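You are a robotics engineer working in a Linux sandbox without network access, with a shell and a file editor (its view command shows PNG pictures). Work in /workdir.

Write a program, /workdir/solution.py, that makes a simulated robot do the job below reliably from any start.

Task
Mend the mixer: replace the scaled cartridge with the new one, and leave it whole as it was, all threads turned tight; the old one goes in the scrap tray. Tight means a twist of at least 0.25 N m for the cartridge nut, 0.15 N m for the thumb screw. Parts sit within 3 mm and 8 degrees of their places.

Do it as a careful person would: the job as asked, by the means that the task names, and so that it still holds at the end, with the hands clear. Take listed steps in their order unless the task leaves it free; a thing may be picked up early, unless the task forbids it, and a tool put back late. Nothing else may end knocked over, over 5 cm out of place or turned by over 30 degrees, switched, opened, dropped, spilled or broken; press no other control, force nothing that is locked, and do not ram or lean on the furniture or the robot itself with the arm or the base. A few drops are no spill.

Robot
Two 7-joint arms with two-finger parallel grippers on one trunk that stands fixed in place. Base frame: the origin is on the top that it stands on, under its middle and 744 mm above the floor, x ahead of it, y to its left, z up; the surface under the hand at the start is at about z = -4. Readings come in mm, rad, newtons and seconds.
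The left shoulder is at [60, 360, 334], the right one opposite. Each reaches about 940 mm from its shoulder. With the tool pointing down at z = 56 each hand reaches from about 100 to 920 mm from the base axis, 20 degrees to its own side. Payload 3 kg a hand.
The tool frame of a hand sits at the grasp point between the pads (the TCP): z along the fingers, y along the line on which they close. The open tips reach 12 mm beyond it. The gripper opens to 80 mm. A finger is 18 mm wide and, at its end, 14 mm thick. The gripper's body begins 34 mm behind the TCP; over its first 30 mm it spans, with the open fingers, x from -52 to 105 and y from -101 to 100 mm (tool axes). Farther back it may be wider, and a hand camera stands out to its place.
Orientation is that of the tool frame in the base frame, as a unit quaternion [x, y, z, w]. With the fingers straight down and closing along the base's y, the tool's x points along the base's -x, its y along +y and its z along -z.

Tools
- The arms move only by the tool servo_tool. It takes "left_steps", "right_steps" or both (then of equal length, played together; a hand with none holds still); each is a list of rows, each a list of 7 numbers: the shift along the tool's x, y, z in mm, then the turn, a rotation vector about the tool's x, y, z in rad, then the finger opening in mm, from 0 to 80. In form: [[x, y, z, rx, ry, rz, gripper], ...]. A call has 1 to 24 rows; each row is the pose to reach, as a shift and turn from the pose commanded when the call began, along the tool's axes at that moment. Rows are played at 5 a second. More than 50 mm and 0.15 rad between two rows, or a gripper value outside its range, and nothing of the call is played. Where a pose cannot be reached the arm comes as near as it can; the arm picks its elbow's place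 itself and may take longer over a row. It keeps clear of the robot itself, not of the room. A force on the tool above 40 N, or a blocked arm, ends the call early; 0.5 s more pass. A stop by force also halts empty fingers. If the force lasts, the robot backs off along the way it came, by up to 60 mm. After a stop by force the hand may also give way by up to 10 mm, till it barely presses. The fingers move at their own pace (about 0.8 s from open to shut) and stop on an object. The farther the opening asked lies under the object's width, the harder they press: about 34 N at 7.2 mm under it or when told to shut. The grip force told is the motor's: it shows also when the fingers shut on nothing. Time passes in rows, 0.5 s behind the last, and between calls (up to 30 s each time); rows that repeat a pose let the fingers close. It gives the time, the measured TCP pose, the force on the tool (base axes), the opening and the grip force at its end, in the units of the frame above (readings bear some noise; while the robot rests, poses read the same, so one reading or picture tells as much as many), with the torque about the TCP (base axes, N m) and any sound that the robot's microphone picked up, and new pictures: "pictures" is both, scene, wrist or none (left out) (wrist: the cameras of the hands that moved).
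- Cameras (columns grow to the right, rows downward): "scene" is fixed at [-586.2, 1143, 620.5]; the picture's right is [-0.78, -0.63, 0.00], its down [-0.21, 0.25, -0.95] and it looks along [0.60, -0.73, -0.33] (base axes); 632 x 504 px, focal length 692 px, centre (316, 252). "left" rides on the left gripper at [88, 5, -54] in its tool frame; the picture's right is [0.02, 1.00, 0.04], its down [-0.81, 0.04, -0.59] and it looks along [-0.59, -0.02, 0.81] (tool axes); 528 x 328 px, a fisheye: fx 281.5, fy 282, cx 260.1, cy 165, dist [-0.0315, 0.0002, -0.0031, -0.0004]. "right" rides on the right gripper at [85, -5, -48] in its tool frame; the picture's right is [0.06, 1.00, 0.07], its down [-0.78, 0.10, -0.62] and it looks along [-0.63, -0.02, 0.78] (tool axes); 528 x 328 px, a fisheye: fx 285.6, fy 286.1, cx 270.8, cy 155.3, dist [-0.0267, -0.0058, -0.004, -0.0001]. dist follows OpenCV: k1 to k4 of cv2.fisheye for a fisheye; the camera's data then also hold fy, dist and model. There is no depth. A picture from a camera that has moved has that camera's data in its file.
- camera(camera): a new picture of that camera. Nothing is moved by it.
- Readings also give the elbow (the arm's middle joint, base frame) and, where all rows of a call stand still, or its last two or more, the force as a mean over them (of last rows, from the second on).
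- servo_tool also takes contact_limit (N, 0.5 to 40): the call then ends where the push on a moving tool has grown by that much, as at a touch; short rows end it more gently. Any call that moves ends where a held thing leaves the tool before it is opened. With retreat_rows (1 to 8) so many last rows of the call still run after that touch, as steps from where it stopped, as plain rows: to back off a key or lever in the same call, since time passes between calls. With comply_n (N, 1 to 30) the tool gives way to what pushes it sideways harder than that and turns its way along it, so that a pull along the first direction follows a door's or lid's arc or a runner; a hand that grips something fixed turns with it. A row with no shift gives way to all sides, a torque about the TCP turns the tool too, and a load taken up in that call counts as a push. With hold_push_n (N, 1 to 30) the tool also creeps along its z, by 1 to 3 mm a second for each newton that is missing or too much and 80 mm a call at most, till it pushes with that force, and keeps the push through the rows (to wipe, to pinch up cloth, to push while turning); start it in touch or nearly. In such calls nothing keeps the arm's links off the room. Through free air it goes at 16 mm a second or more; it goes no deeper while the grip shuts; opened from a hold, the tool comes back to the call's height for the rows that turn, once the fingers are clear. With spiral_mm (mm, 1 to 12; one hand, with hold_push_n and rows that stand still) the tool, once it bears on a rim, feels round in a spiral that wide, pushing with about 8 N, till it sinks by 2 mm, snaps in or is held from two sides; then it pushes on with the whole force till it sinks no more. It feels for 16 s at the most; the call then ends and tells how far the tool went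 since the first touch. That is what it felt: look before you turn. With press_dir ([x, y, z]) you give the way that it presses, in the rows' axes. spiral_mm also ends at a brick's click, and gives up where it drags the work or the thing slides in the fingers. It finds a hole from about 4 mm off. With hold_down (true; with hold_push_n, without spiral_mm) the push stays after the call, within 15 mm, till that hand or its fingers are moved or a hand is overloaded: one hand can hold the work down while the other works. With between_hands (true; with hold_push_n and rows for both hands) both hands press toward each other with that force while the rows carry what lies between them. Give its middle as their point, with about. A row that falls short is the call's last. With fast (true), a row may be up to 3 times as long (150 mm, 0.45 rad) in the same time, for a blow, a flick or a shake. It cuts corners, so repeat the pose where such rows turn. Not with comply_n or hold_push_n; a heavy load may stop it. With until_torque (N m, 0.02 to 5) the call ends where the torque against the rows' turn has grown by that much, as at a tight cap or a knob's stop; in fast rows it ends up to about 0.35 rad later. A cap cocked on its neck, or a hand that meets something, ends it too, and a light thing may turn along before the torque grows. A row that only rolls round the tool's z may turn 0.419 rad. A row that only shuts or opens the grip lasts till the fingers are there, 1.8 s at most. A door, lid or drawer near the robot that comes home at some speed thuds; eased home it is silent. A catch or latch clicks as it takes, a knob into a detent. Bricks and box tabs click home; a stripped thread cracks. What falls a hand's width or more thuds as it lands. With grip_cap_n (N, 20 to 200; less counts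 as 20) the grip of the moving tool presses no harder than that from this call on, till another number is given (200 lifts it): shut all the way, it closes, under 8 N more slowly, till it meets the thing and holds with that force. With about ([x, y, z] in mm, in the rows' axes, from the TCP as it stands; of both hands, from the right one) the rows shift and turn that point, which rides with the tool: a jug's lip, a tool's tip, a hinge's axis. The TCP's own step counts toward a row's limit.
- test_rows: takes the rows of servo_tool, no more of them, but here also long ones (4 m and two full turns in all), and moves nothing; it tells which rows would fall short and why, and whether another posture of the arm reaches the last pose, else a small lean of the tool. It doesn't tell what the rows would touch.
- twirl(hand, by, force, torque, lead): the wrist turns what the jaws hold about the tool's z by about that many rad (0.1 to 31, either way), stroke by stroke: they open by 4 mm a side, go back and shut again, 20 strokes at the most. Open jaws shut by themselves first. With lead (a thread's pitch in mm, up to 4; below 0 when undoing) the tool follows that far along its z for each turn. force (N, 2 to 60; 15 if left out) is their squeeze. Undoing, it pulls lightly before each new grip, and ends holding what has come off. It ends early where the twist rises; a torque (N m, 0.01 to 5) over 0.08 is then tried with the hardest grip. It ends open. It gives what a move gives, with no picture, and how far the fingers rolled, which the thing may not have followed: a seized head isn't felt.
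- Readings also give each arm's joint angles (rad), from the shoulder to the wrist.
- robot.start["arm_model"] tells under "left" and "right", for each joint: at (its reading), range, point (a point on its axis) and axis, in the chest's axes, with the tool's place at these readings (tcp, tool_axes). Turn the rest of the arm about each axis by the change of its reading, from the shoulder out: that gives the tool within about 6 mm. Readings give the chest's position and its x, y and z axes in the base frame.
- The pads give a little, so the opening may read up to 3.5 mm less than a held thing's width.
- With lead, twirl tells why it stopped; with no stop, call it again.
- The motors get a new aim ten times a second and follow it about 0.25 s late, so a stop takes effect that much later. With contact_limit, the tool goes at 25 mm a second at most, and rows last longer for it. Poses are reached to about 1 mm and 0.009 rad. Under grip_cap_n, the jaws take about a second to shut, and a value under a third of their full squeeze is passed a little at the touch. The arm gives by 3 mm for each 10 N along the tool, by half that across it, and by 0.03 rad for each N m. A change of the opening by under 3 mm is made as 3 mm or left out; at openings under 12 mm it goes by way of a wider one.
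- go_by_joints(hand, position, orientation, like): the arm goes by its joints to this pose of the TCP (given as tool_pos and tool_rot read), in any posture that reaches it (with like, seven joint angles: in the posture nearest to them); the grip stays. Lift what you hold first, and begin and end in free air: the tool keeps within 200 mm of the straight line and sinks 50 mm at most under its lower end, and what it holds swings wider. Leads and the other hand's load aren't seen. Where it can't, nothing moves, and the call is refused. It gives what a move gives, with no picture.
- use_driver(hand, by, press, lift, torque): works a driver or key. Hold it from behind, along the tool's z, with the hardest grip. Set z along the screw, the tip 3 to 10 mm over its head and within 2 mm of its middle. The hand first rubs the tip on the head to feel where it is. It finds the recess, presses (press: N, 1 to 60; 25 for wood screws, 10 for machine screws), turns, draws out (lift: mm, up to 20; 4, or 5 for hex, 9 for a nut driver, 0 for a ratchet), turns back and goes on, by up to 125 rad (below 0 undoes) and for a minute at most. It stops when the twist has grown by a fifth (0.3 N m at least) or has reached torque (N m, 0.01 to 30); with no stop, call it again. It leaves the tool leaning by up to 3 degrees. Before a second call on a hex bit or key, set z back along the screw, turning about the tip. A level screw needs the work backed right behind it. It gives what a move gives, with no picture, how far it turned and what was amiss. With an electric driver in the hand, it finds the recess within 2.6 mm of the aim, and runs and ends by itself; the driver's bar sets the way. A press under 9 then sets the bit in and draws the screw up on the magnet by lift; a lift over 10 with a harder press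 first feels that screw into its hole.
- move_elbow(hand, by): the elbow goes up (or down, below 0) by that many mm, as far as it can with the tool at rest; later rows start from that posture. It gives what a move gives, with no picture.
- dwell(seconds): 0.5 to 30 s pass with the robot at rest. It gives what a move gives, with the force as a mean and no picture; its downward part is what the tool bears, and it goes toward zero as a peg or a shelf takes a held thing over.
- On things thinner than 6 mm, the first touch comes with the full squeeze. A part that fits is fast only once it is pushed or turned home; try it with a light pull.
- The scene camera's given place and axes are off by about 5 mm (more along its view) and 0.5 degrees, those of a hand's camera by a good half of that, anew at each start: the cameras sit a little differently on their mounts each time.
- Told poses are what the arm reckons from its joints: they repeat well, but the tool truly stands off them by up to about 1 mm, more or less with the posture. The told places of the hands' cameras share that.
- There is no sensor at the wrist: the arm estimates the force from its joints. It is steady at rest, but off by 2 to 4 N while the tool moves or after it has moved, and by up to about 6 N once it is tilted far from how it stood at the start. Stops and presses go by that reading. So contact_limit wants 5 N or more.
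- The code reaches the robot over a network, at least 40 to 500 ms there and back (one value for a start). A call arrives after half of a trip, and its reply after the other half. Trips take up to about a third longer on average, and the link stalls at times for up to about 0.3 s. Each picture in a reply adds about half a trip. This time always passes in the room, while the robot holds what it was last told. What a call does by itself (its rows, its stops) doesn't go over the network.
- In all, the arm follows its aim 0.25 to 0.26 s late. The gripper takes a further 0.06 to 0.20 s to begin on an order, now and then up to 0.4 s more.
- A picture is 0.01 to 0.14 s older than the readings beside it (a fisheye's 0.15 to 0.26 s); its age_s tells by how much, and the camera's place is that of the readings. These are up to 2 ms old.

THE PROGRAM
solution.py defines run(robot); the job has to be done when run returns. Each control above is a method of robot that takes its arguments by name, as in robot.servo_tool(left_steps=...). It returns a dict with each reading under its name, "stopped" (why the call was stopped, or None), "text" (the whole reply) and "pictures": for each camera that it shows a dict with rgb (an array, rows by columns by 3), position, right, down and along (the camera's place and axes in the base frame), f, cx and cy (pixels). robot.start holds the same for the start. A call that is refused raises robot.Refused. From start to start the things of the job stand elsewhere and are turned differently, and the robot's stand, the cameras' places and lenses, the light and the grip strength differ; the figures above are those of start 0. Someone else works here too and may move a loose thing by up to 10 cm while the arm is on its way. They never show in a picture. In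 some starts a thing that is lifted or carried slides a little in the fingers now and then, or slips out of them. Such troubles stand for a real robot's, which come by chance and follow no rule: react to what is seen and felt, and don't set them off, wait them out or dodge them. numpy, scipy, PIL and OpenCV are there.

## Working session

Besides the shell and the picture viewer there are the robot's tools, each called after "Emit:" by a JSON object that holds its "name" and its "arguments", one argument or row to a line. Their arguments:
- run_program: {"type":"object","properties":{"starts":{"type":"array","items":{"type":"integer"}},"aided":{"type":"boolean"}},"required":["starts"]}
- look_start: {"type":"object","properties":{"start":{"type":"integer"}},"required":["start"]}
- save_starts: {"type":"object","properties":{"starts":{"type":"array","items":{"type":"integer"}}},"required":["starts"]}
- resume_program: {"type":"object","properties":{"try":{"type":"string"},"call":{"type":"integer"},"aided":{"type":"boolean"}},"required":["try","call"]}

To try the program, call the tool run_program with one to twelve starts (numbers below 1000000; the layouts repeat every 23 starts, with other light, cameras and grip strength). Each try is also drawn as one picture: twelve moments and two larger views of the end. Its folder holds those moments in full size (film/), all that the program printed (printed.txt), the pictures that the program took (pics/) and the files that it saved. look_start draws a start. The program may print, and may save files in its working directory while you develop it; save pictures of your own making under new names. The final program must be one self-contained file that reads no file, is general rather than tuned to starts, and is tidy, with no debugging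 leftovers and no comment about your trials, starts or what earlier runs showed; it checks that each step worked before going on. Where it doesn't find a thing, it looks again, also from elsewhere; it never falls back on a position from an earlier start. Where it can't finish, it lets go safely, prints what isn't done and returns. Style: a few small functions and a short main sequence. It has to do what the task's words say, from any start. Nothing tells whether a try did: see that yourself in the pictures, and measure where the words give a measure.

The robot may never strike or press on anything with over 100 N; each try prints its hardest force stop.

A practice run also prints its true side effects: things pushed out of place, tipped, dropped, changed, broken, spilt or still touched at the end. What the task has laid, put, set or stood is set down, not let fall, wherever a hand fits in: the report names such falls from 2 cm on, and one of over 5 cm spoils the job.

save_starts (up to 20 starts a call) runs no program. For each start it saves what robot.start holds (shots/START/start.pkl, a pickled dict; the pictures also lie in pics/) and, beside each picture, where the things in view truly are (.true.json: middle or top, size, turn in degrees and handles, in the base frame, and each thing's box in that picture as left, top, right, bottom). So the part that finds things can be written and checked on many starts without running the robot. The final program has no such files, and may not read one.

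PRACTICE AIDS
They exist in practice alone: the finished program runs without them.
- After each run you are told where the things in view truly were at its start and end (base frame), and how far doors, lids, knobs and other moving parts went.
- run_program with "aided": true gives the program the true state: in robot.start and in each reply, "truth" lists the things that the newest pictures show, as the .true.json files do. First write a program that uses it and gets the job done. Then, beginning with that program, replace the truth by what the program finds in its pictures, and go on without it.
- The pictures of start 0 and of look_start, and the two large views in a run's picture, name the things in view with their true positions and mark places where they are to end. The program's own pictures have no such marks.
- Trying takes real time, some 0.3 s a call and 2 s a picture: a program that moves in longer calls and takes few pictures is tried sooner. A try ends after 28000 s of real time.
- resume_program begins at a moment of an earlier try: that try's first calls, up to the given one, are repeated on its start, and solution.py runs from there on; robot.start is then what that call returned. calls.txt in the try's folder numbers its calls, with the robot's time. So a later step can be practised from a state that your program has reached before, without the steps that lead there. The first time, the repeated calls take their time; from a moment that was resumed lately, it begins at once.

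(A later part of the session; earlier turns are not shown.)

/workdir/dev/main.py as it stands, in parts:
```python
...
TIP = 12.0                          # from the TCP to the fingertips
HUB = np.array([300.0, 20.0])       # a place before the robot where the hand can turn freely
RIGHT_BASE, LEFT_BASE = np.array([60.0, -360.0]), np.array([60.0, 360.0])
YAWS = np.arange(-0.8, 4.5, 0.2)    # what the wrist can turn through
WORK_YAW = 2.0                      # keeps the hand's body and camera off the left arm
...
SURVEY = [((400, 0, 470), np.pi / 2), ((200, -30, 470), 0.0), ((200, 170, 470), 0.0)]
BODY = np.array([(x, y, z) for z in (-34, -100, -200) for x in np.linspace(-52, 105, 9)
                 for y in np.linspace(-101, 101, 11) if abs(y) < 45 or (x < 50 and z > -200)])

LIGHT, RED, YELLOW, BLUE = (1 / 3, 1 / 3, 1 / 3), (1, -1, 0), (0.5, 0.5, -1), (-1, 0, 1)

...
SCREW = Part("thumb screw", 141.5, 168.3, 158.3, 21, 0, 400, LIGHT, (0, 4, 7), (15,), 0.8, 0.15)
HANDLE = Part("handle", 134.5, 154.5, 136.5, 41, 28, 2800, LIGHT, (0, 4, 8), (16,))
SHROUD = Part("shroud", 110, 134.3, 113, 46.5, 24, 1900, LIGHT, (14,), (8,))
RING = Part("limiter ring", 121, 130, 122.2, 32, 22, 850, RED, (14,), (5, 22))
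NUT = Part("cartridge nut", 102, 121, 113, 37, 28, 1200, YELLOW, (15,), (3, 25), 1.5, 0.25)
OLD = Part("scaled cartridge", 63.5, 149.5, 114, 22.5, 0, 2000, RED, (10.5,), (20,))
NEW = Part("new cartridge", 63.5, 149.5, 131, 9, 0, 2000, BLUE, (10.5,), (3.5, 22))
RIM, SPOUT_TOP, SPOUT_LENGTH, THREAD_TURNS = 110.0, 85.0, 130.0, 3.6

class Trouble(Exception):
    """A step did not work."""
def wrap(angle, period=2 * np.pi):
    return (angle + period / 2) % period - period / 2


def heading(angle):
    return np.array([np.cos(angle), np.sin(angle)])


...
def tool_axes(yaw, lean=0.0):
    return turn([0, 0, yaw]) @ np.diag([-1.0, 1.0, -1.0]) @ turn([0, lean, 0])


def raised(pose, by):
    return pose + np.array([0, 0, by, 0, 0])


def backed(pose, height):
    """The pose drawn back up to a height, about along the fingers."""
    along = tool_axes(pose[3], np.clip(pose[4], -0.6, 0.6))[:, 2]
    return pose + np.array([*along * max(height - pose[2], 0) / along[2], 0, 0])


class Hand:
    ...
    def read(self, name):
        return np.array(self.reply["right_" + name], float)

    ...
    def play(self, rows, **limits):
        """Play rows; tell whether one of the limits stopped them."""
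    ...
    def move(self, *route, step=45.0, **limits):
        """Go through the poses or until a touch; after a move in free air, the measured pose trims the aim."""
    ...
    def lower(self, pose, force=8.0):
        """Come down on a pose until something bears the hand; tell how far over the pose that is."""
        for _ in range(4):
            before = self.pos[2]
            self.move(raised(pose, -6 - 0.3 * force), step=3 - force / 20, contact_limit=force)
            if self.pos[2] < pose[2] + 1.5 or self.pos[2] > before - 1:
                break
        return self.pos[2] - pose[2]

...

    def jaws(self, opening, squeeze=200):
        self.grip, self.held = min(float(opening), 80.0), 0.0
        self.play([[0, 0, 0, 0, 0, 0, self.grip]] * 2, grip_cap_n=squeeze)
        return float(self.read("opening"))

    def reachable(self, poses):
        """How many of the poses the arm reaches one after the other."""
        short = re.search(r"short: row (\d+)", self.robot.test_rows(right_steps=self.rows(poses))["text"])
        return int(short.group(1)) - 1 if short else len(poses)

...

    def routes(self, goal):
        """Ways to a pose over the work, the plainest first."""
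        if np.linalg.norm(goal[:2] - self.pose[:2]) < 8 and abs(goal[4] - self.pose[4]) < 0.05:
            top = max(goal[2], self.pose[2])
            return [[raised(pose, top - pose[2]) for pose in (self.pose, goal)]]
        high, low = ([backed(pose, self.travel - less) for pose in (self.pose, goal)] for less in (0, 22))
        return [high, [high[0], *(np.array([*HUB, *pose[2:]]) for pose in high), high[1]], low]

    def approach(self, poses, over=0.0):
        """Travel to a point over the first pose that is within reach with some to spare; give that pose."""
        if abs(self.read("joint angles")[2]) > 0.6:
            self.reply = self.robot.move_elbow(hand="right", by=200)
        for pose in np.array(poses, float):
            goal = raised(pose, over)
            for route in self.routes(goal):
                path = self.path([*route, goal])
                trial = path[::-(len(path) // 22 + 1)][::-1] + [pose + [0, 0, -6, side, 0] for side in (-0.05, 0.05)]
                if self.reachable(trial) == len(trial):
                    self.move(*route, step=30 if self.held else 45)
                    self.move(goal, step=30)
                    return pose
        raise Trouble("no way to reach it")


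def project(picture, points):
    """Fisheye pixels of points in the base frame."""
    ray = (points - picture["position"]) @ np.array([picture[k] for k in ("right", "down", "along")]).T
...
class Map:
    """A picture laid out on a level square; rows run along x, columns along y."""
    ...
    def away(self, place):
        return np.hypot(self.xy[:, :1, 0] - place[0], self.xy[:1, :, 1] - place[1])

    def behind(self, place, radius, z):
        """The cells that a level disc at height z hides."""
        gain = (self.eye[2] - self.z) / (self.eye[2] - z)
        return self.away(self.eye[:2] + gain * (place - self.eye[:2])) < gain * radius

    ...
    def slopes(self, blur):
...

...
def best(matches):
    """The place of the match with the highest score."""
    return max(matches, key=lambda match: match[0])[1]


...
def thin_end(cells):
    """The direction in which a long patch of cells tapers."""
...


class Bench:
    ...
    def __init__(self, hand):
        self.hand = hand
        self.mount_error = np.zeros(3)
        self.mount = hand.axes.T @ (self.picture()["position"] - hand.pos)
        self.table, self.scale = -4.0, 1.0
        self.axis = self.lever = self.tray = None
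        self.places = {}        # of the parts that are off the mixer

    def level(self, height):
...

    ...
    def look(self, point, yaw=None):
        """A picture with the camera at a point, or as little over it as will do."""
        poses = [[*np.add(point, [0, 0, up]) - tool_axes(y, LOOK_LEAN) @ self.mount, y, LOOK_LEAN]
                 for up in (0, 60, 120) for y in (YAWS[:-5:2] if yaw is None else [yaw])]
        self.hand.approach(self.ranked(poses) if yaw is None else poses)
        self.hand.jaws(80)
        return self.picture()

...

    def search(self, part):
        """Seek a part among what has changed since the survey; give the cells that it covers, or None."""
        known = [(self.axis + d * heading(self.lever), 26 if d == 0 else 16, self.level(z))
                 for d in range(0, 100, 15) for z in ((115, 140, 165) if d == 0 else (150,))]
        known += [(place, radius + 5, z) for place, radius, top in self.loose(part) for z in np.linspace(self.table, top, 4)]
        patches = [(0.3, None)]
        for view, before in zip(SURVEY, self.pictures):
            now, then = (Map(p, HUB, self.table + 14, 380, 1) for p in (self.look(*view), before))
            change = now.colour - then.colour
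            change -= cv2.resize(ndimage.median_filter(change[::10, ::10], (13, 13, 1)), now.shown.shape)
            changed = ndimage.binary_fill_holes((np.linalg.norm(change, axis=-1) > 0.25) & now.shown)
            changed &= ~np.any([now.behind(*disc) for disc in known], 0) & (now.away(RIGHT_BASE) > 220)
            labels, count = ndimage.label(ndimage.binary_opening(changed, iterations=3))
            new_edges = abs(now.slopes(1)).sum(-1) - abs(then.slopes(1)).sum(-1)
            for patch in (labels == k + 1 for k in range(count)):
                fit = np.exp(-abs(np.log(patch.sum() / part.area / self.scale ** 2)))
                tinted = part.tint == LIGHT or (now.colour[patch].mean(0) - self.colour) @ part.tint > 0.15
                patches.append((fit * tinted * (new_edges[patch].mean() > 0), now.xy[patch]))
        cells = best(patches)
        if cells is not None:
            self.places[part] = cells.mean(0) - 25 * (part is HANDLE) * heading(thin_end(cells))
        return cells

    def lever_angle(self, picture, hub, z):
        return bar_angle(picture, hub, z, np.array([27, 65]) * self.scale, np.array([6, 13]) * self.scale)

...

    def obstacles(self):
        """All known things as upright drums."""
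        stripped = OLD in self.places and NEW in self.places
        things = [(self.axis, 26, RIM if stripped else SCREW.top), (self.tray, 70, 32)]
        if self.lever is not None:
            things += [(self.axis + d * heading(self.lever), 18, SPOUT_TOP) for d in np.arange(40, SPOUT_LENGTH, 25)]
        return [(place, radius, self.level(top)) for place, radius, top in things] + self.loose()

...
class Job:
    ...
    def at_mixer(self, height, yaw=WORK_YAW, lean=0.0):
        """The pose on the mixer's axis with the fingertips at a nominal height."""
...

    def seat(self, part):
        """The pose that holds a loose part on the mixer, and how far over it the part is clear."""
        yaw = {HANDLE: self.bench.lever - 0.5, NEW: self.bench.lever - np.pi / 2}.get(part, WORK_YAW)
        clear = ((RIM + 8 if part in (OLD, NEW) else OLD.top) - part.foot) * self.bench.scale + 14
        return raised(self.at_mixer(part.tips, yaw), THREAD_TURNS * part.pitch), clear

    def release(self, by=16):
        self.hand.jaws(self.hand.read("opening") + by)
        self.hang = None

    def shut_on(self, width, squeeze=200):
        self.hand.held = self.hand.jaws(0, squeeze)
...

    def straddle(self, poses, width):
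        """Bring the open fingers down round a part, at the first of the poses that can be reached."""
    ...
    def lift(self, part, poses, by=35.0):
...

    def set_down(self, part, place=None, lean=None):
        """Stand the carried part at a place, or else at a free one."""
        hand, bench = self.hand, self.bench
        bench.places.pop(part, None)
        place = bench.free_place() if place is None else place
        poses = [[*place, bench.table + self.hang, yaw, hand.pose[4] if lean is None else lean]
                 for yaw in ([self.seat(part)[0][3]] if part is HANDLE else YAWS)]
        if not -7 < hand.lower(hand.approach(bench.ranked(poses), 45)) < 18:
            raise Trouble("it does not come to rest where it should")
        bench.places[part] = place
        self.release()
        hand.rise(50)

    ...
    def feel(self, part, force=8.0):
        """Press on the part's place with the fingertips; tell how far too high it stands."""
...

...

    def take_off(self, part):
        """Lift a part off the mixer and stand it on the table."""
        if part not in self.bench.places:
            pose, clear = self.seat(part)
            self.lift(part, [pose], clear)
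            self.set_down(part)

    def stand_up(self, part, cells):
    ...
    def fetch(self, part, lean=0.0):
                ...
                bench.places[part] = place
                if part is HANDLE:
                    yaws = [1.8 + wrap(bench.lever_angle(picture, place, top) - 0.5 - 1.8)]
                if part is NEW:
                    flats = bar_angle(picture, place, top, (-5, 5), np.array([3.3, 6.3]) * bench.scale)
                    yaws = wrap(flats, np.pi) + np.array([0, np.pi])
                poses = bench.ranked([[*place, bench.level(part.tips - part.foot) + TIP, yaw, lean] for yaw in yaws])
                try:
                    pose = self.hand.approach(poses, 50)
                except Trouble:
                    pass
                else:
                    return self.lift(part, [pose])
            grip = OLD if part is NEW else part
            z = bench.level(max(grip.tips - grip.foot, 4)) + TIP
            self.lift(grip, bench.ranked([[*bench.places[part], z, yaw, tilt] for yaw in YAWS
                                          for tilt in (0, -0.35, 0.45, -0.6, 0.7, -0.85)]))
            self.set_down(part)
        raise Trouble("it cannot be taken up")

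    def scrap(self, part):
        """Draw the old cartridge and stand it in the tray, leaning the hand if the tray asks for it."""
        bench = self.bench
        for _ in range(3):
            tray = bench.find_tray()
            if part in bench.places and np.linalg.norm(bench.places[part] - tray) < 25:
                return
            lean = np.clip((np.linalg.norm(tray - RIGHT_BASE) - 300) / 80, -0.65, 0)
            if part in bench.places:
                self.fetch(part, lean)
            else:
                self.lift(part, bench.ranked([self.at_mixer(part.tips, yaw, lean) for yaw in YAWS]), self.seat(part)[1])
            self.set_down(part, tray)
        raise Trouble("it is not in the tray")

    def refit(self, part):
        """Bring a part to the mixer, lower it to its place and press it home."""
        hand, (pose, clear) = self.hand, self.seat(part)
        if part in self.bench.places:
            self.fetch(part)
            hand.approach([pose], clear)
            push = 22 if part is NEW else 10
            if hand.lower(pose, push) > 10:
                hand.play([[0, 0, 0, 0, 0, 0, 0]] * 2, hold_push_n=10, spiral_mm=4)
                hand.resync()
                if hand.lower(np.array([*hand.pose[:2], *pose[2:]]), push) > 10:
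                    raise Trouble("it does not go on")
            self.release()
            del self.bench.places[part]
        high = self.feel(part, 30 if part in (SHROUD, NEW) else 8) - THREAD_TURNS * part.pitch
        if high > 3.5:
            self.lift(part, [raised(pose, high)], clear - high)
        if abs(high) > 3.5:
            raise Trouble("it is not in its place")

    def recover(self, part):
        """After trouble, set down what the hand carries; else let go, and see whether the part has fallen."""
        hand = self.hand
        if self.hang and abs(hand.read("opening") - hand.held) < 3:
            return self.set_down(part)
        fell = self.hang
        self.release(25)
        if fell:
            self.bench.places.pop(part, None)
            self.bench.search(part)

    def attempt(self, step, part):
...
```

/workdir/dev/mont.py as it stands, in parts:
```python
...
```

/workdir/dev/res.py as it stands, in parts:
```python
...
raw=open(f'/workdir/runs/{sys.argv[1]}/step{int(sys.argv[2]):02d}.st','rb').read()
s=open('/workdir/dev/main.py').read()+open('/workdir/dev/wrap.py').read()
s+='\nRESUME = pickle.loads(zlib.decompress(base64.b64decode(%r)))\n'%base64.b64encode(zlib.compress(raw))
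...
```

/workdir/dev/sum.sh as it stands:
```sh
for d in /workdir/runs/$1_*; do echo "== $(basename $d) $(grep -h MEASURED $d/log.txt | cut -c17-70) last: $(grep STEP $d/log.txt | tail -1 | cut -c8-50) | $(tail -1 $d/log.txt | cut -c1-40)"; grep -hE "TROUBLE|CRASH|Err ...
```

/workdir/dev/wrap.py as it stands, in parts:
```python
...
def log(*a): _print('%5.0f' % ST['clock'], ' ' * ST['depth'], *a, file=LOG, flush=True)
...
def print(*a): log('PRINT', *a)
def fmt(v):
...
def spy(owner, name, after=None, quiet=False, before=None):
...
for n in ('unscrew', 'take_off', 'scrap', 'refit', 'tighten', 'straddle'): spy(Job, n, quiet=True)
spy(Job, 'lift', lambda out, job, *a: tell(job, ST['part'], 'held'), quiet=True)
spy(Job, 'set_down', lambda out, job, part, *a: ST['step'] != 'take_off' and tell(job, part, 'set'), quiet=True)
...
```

```bash
cd /workdir; ls runs/024_start128/ | grep -E "search" | tr '\n' ' '; ls runs/024_start131/ | grep -E "search" | tr '\n' ' '; python3 dev/mont.py 3 1 runs/024_start128/p00[123]* runs/024_start128/p03[012]* runs/024_start131/p009* runs/024_start131/p01[01]* $(ls runs/024_start131/p*search* | tail -3)
```

```text
p030_search.pkl p031_search.pkl p032_search.pkl p039_search.pkl p040_search.pkl p041_search.pkl search029_cartridge-nut.st search038_cartridge-nut.st p009_search.pkl p010_search.pkl p011_search.pkl p018_search.pkl p019_search.pkl p020_search.pkl search008_handle.st search017_cartridge-nut.st 
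```

View /workdir/dev/m.png

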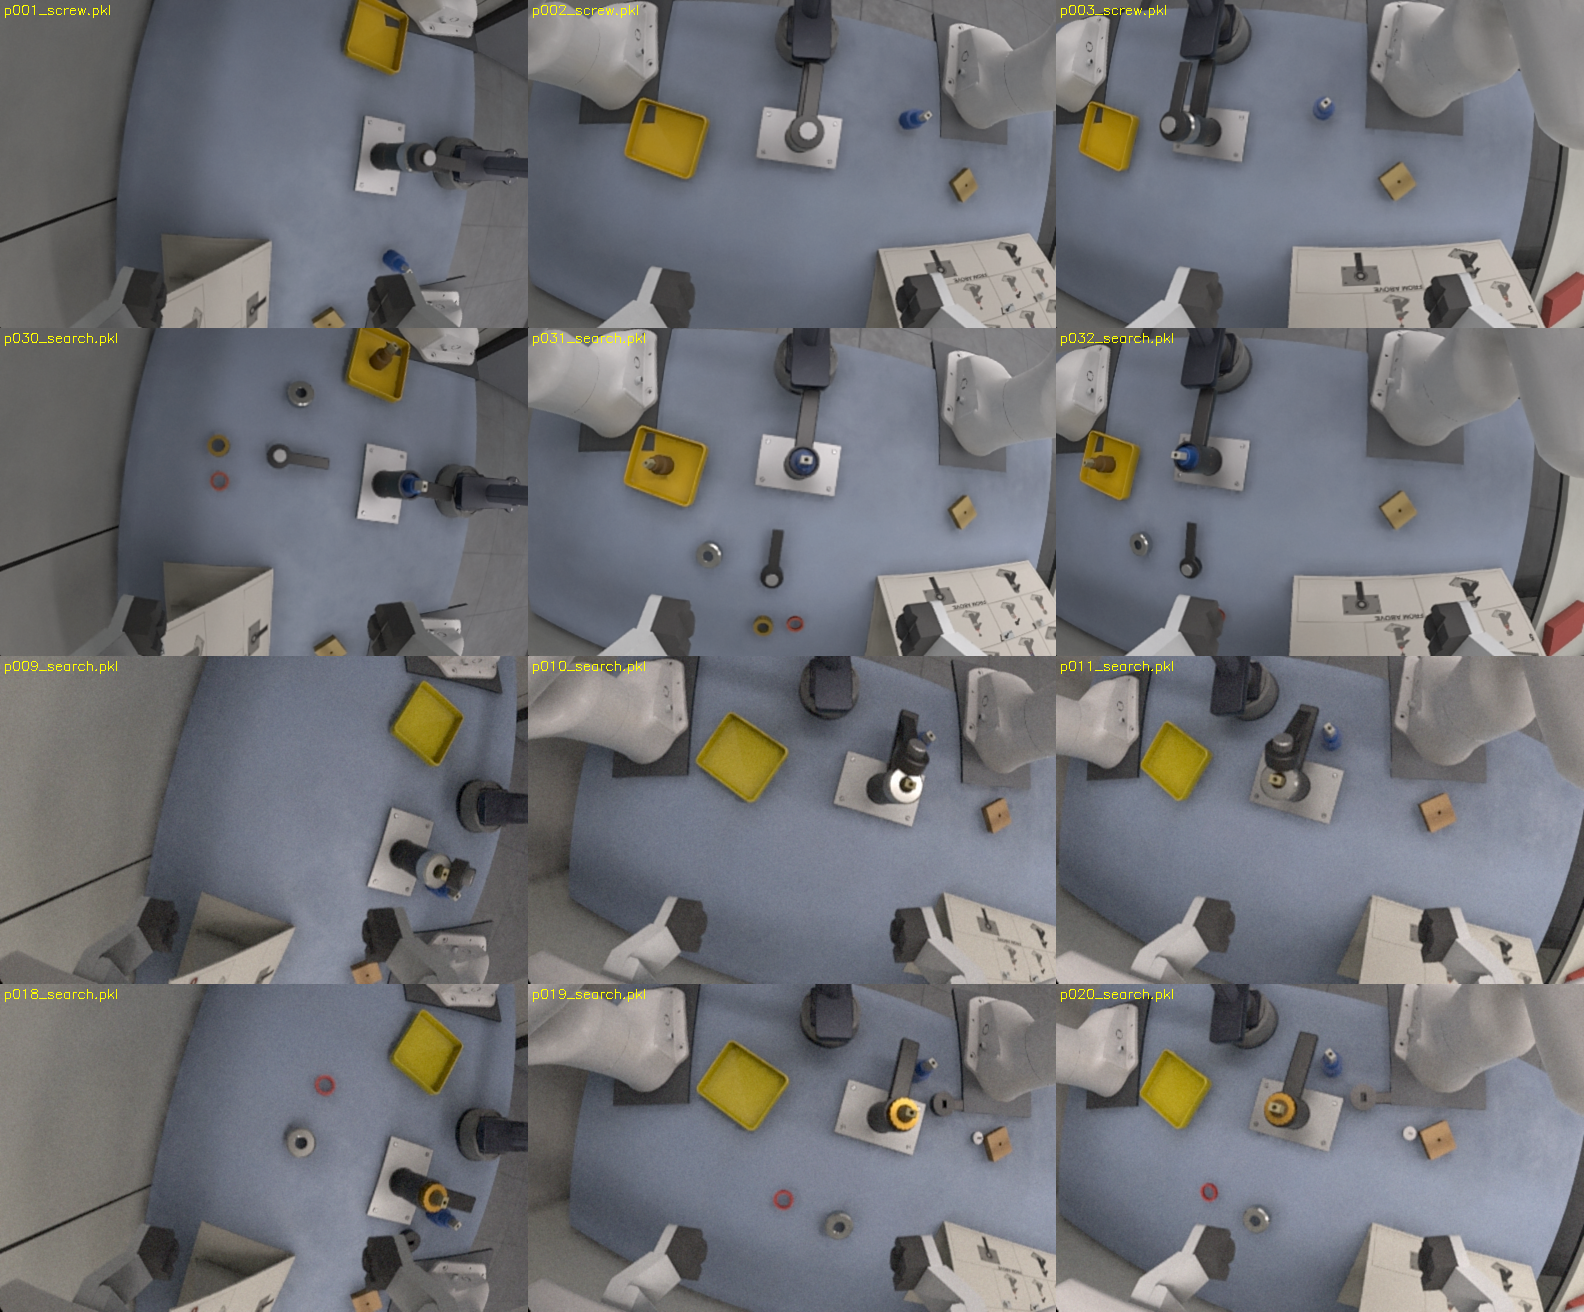

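```bash
cd /workdir; sed -n '/STEP 9/,$p' runs/024_start115/log.txt | head -16 | cut -c1-230; ls runs/024_start115/film; python3 dev/mont.py 2 1 runs/024_start115/film/*11* $(ls runs/024_start115/p*held*|tail -1) runs/024_start115/p002* runs/024_start115/p001*;  sed -n '/STEP 8/,/STEP 9/p' runs/024_start139/log.txt | cut -c1-200
```

```text
  465  STEP 9 refit new cartridge call 266
  465    find new cartridge, [20.0 92.0], 79.70
  473     round_match -> (0.31, [28.0 93.0]) p22
  481     round_match -> (0.27, [28.0 93.0]) p23
  481      -> ([27.4 94.2], {}) 
  481      TRUE [28.0, 95.0, 38.0] yaw 131.0 tilt 0 err [-0.62 -0.75]
  481    bar_angle -> 2.29 
  489     ELBOW [221.0, -271.1, 604.1] [0.042, 0.546, 1.567, 2.48, -0.785, 0.834, -0.07]
  490    approach -> [27.4 94.2 73.7 2.29 0.00] tests 3
  503    TRUE held new cartridge [27.0, 94.0, 73.0] yaw 131.0 tilt 0 [31.0, 115.0] rel [-0.88 0.61 35.5] [27.4 94.2 108.7 2.29 0.00] p24
  504    TROUBLE in approach no way to reach it [27.4 94.2 108.7 2.29 0.00] open 8.7 call 296  row 2, 3 (row 2: the arm would meet the robot's body; short by 30.0 mm and 0.0 rad; another posture o
  504  PRINT refit new cartridge: no way to reach it
  504  recover new cartridge
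  507     TROUBLE in approach no way to reach it [27.4 94.2 108.7 2.29 0.00] open 8.7 call 378  row 2, 3, 4, 5, 6, 7, 8, 9, 10, 11, 12, 13, 14, 15, 16, 17, 18 (row 2: the arm would meet the robot's
  507  PRINT recover new cartridge: no way to reach it
  539     TROUBLE in approach no way to reach it [27.4 94.2 108.7 2.29 0.00] open 8.7 call 382  row 2, 3 (row 2: the arm would meet the robot's body; short by 30.0 mm and 0.0 rad; another posture o
00_0s.png
01_27s.png
02_57s.png
03_99s.png
04_126s.png
05_160s.png
06_203s.png
07_252s.png
08_316s.png
09_435s.png
10_535s.png
11_642s.png
  427  STEP 8 scrap scaled cartridge call 241
  436   find_tray -> [177.0 -106.0] 
  451   TRUE held scaled cartridge [164.0, 116.0, 161.0] yaw -97.0 tilt 0 [120.0, 202.0] rel [4.71 0.26 19.5] [164.4 115.7 180.4 2.00 -0.25] p21
  460     ELBOW [-96.0, -278.0, 609.1] [-0.01, -0.572, 1.36, 2.99, 1.454, 0.785, -2.388]
  460    approach -> [177.0 -106.0 54.6 2.40 -0.25] tests 7
  464     STOP stopped in row 18 (right hand): the force on the tool passed its limit at 40 N (the readings are from after the stop); t
  464     ELBOW [-54.1, -228.0, 610.0] [-0.375, -0.466, 1.745, 2.929, 1.632, 0.67, -2.562]
  465     STOP stopped in row 2 (right hand): the force on the tool passed its limit at 43 N (the readings are from after the stop); th
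  465    lower -> 3.77 
  470   TRUE set scaled cartridge [176.0, -106.0, 39.0] yaw -74.0 tilt 0 [-2.0, 80.0] rel [17.4 0.14 67.1] [176.8 -106.1 108.4 2.40 -0.26] p22
  480   find_tray -> [177.0 -106.0] 
  480  TRUE done scaled cartridge [176.0, -106.0, 39.0] yaw -74.0 tilt 0 [-2.0, 80.0] rel [-86.1 -3.72 266.3] [208.7 -66.6 314.0 0.80 0.50] p24
  480  STEP 9 refit new cartridge call 275
```

View /workdir/dev/m.png

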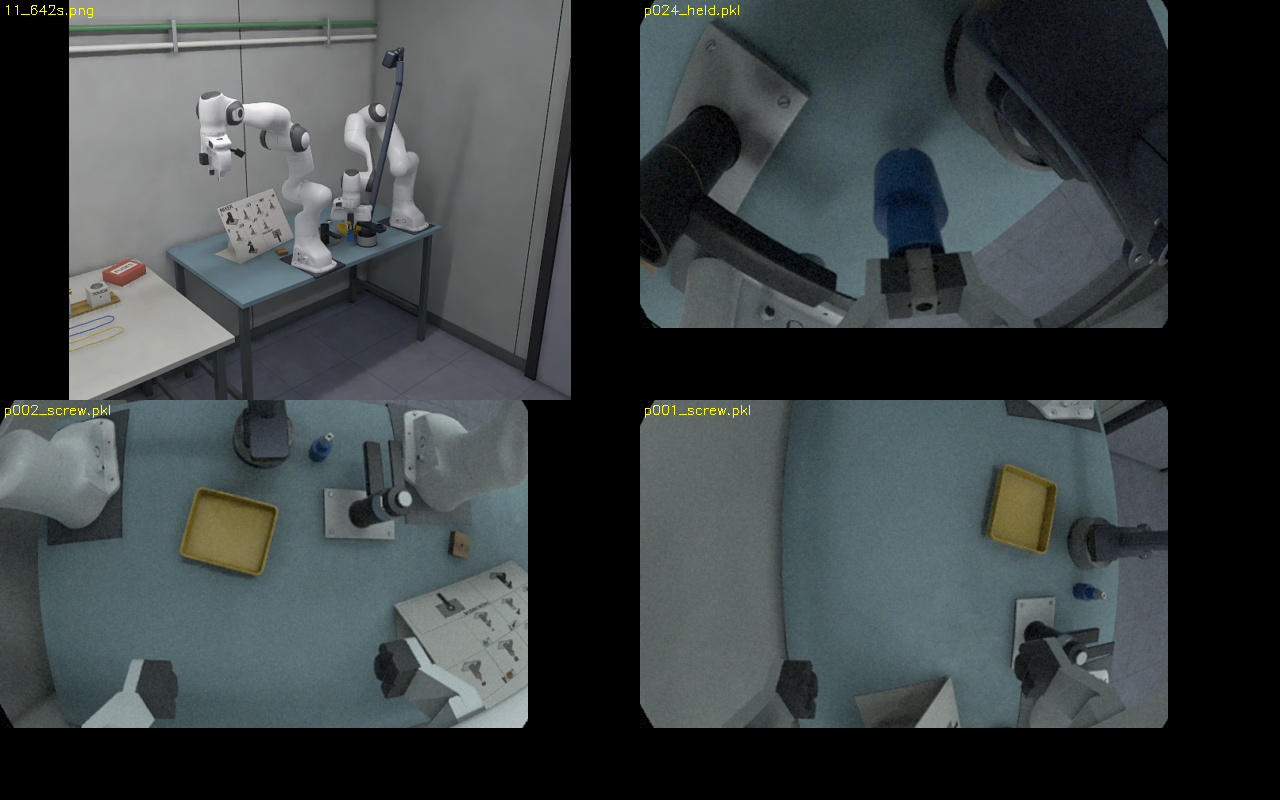

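```bash
cd /workdir; cp dev/main.py dev/main_v2.py; cat > dev/ed.py <<'E'
import re
class Ed:
    def __init__(s,f='/workdir/dev/main.py'): s.f=f; s.s=open(f).read()
    def rep(s,a,b):
        assert s.s.count(a)==1,(s.s.count(a),a); s.s=s.s.replace(a,b)
    def fn(s,name,new):
        m=list(re.finditer(r'^( *)def %s\(.*?\n(?=\n+(?:\1\S|\S)|\Z)'%name,s.s,re.S|re.M))
        assert len(m)==1,(name,len(m)); m=m[0]
        new=new.strip('\n')
        s.s=s.s[:m.start()]+(new+'\n' if new else '')+s.s[m.end()+(0 if new else 1):]
    def save(s):
        import ast; ast.parse(s.s); open(s.f,'w').write(s.s); print(len(s.s.split('\n')),'lines')
E
python3 - <<'E'
import sys; sys.path.insert(0,'/workdir/dev')
from ed import Ed
e=Ed()
e.rep('''                 for y in np.linspace(-101, 101, 11) if abs(y) < 45 or (x < 50 and z > -200)])
''','''                 for y in np.linspace(-101, 101, 11) if abs(y) < 45 or (x < 50 and z > -200)])
OPEN_HAND = np.vstack([BODY, [(0, y, z) for y in np.linspace(-54, 54, 7) for z in (-10, 15)]])
''')
e.rep('step=3 - force / 20','step=min(2, 45 / force)')
e.fn('jaws','''
    def jaws(self, opening, squeeze=200):
        self.grip, self.held = min(float(opening), 80.0), 0.0
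        for _ in range(3):
            if not self.play([[0, 0, 0, 0, 0, 0, self.grip]] * 2, grip_cap_n=squeeze):
                break
        return float(self.read("opening"))
''')
e.fn('routes','''
    def routes(self, goal):
        """Ways to a pose over the work, the plainest first. A load is first drawn straight up."""
        if not self.held and np.linalg.norm(goal[:2] - self.pose[:2]) < 8 and abs(goal[4] - self.pose[4]) < 0.05:
            return [[raised(pose, max(goal[2], self.pose[2]) - pose[2]) for pose in (self.pose, goal)]]
        up = 35 if self.pose[2] < 90 else max(self.travel - self.pose[2], 0)
        draw = [raised(self.pose, min(by, up)) for by in (2, 6, 12, 22, 38, up)] if self.held else [self.pose]
        high, low = ([backed(pose, self.travel - less) for pose in (draw[-1], goal)] for less in (0, 22))
        detour = [high[0], *(np.array([*HUB, *pose[2:]]) for pose in high), high[1]]
        return [draw + high, draw + detour] if self.held else [high, detour, low]

    def plan(self, poses, over, margins):
        """The first pose that is within reach with the widest of the margins, and a route to a point over it."""
        for margin in margins:
            for pose in np.array(poses, float):
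                spare = [pose + [*margin * heading(k * np.pi / 2), -6, 0.05 * (-1) ** k, 0] for k in range(4)]
                for route in self.routes(raised(pose, over)):
                    path = self.path([*route, raised(pose, over)])
                    trial = path[::-(len(path) // 20 + 1)][::-1] + spare
                    missed = len(trial) - self.reachable(trial)
                    if not missed:
                        return pose, route
                    if missed <= len(spare):
                        break
        raise Trouble("no way to reach it")
''')
e.fn('approach','''
    def approach(self, poses, over=0.0, margins=(20, 1)):
        """Travel to a point over the first pose that is well within reach; give that pose."""
        if abs(self.read("joint angles")[2]) > 0.6 and not self.held:
            self.reply = self.robot.move_elbow(hand="right", by=200)
        pose, route = self.plan(poses, over, margins)
        self.move(*route, raised(pose, over), step=32 if self.held else 45)
        return pose
''')
e.rep('self.hand.approach(self.ranked(poses) if yaw is None else poses)','self.hand.approach(self.ranked(poses, OPEN_HAND, 15) if yaw is None else poses, margins=[10])')
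e.fn('search','''
    def search(self, part):
        """Seek a part among what has changed since the survey; give the cells that it covers, or None."""
        self.places.pop(part, None)
        known = self.mixer(PARTS) + self.loose()
        known = [(place, radius + 4, z) for place, radius, foot, top in known for z in np.linspace(foot, top, 4)]
        patches = [(0.3, None)]
        for view, before in zip(SURVEY, self.pictures):
            now, then = (Map(p, HUB, self.table + 14, 380, 1) for p in (self.look(*view), before))
            change = now.colour - (self.colour if part is NEW else then.colour)
            change -= cv2.resize(ndimage.median_filter(change[::10, ::10], (13, 13, 1)), now.shown.shape)
            changed = change @ BLUE > 0.2 if part is NEW else np.linalg.norm(change, axis=-1) > 0.25
            changed &= now.shown & ~np.any([now.behind(*disc) for disc in known], 0) & (now.away(RIGHT_BASE) > 150)
            labels, count = ndimage.label(ndimage.binary_opening(ndimage.binary_fill_holes(changed), iterations=3))
            new_edges = abs(now.slopes(1)).sum(-1) - 0.8 * abs(then.slopes(1)).sum(-1)
            for patch in (labels == k + 1 for k in range(count)):
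                fit = np.exp(-abs(np.log(patch.sum() / part.area / self.scale ** 2)))
                tint = np.percentile(now.colour[patch] @ part.tint, 80) - max(self.colour @ part.tint, 0)
                if new_edges[patch].sum() > 0 and (part.tint == LIGHT or tint > 0.15):
                    patches.append((fit, now.xy[patch]))
        cells = best(patches)
        if cells is not None:
            self.places[part] = cells.mean(0) - 25 * (part is HANDLE) * heading(thin_end(cells))
        return cells
''')
e.fn('loose','''
    def drums(self, part, place, sunk=0.0):
        """A part as upright drums: place, radius, foot, top."""
        drums = [(place, max(part.width / 2, 12), part.foot, part.top)]
        if part in (OLD, NEW):
            drums += [(place, 18, part.foot, RIM)]
        if part is HANDLE:
            drums += [(place + d * heading(self.lever), 11, 146, part.top if d else SCREW.top) for d in range(0, 95, 15)]
        return [(at, radius * self.scale, self.level(foot - sunk), self.level(top - sunk)) for at, radius, foot, top in drums]

    def mixer(self, parts):
        drums = [(self.axis, 24, self.table, self.level(RIM))]
        drums += [(self.axis + d * heading(self.lever), 14, *map(self.level, SPOUT)) for d in range(30, 125, 15)]
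        return drums + [drum for part in parts for drum in self.drums(part, self.axis)]

    def loose(self):
        return [drum for part, place in self.places.items() for drum in self.drums(part, place, part.foot)]
''')
e.fn('obstacles','''
    def obstacles(self):
        tray = self.tray, 70, self.table, self.table + 28
        return [tray, *self.mixer(part for part in PARTS if part not in self.places), *self.loose()]
''')
e.fn('ranked','''
    def ranked(self, poses, shape=BODY, room=3):
        """The poses at which the hand has room, the roomiest and easiest first."""
        (places, radii, _, tops), costs = map(np.array, zip(*self.obstacles())), []
        for pose in np.array(poses, float):
            axes = tool_axes(*pose[3:])
            body = pose[:3] + shape @ axes.T
            gaps = np.maximum(np.linalg.norm(body[:, None, :2] - places, axis=-1) - radii, body[:, 2:] - tops)
            gap = min(gaps.min(), body[:, 2].min() - self.table, 3 * room)
            cells = np.int32((body[:, :2] - self.floor.xy[0, 0]) / self.floor.step).clip(0, len(self.bare) - 1)
            clutter = np.mean(~self.bare[tuple(cells.T)] & (body[:, 2] < 300) & (body[:, 0] > self.axis[0] + 100))
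            wrist = np.linalg.norm(pose[:2] - 250 * axes[:2, 2] - HUB)
            strain = 0.1 * abs(pose[3] - WORK_YAW) + abs(pose[4]) + (wrist + pose[2]) / 300
            costs.append(room / gap + 6 * clutter + strain if gap > room else np.inf)
        return [poses[k] for k in np.argsort(costs) if costs[k] < np.inf]
''')
e.rep('RIM, SPOUT_TOP, SPOUT_LENGTH, THREAD_TURNS = 110.0, 85.0, 130.0, 3.6','''PARTS = SCREW, HANDLE, SHROUD, RING, NUT, OLD, NEW
RIM, SPOUT, THREAD_TURNS = 110.0, (55.0, 85.0), 3.6''')
e.rep('''PARTS = SCREW, HANDLE,''','''PARTS = HANDLE,''')
e.rep('''        self.table, self.scale = -4.0, 1.0
        self.axis = self.lever = self.tray = None
''','''        self.table, self.scale, self.lever = -4.0, 1.0, np.pi
        self.axis = self.tray = None
''')
e.fn('seat','''
    def seat(self, part):
        """The pose that holds a loose part on the mixer: on the stem's flats, or beside the lever."""
        yaw = {HANDLE: self.bench.lever - 0.5, NEW: self.bench.lever - np.pi / 2}.get(part, WORK_YAW)
        return raised(self.at_mixer(part.tips, yaw), THREAD_TURNS * part.pitch)
''')
e.fn('release','''
    def release(self, by=16):
        self.hand.jaws(self.hand.read("opening") + by)
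        self.hang, self.hand.travel = None, self.bench.level(SCREW.top) + 42
''')
e.fn('lift','''
    def grip(self, part, poses):
        bench = self.bench
        self.straddle(poses, part.width)
        self.shut_on(part.width, 28 if part in (SHROUD, RING) else 200)
        self.hang = (part.tips - part.foot) * bench.scale + TIP
        self.hand.travel = bench.level(RIM + 6 if part in (OLD, NEW) else OLD.top) + self.hang + 16
''')
e.fn('take_off','''
    def take_off(self, part):
        """Lift a part off the mixer and stand it on the table."""
        if part not in self.bench.places:
            self.grip(part, [self.seat(part)])
            self.set_down(part)
''')
e.s=e.s.replace('self.lift(','self.grip(')
e.rep('pose = self.hand.approach(poses, 50)','pose = self.hand.plan(poses, 35, [20])[0]')
e.rep('grip = OLD if part is NEW else part','hold = OLD if part is NEW else part')
e.rep('max(grip.tips - grip.foot, 4)','max(hold.tips - hold.foot, 4)')
e.rep('self.grip(grip, ','self.grip(hold, ')
e.rep('- 300) / 80, -0.65, 0)','- 340) / 110, -0.65, 0)')
e.rep(' for yaw in YAWS]), self.seat(part)[1])',' for yaw in YAWS]))')
e.rep('hand, (pose, clear) = self.hand, self.seat(part)','hand, pose = self.hand, self.seat(part)')
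e.rep('hand.approach([pose], clear)','hand.approach([pose], hand.travel - pose[2])')
e.rep('[raised(pose, high)], clear - high)','[raised(pose, high)])')
e.rep('hand.approach(bench.ranked(poses), 45)','hand.approach(bench.ranked(poses), 25)')
e.rep('''        if fell:
            self.bench.places.pop(part, None)
            self.bench.search(part)
''','''        if fell and self.bench.search(part) is None:
            self.feel(part, 22)
''')
e.save()
w=Ed('/workdir/dev/wrap.py')
w.rep("spy(Job, 'lift',","spy(Job, 'grip',")
w.save()
E
cat > dev/inj.py <<'E'

import time
_rng = np.random.default_rng(int(time.time() * 1e6) % 2 ** 31)
P_DROP = dict(default=0.3); NEAR = 0.3
def INJECT(k):
    job = ST.get('job')
    if not job or not job.hang or not job.hand.held or 'right_steps' not in k: ST['armed'] = True; return
    rows = k['right_steps']
    if ST.get('armed') and len(k) == 1 and len(rows) > 8:
        ST['armed'] = False
        name = ST['part'].name
        if (ST['k'] in ST.setdefault('dropped', set())) or _rng.random() > P_DROP.get(name, P_DROP['default']): return
        ST['dropped'].add(ST['k'])
        n = int(_rng.integers(3, len(rows) - 1))
        k['right_steps'] = rows[:n] + [r[:6] + [job.hand.held + 14] for r in rows[n:n + 3]]
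        log('INJECT', name, 'row', n, 'of', len(rows), 'at', fmt(job.hand.aim + job.hand.aim_axes @ rows[n][:3]))
        return True
E
cat dev/main.py dev/wrap.py dev/inj.py > solution.py; sed -i 's/ELBOW|STOP/ELBOW|STOP s|INJECT /' dev/sum.sh
```

```text
745 lines
128 lines
```

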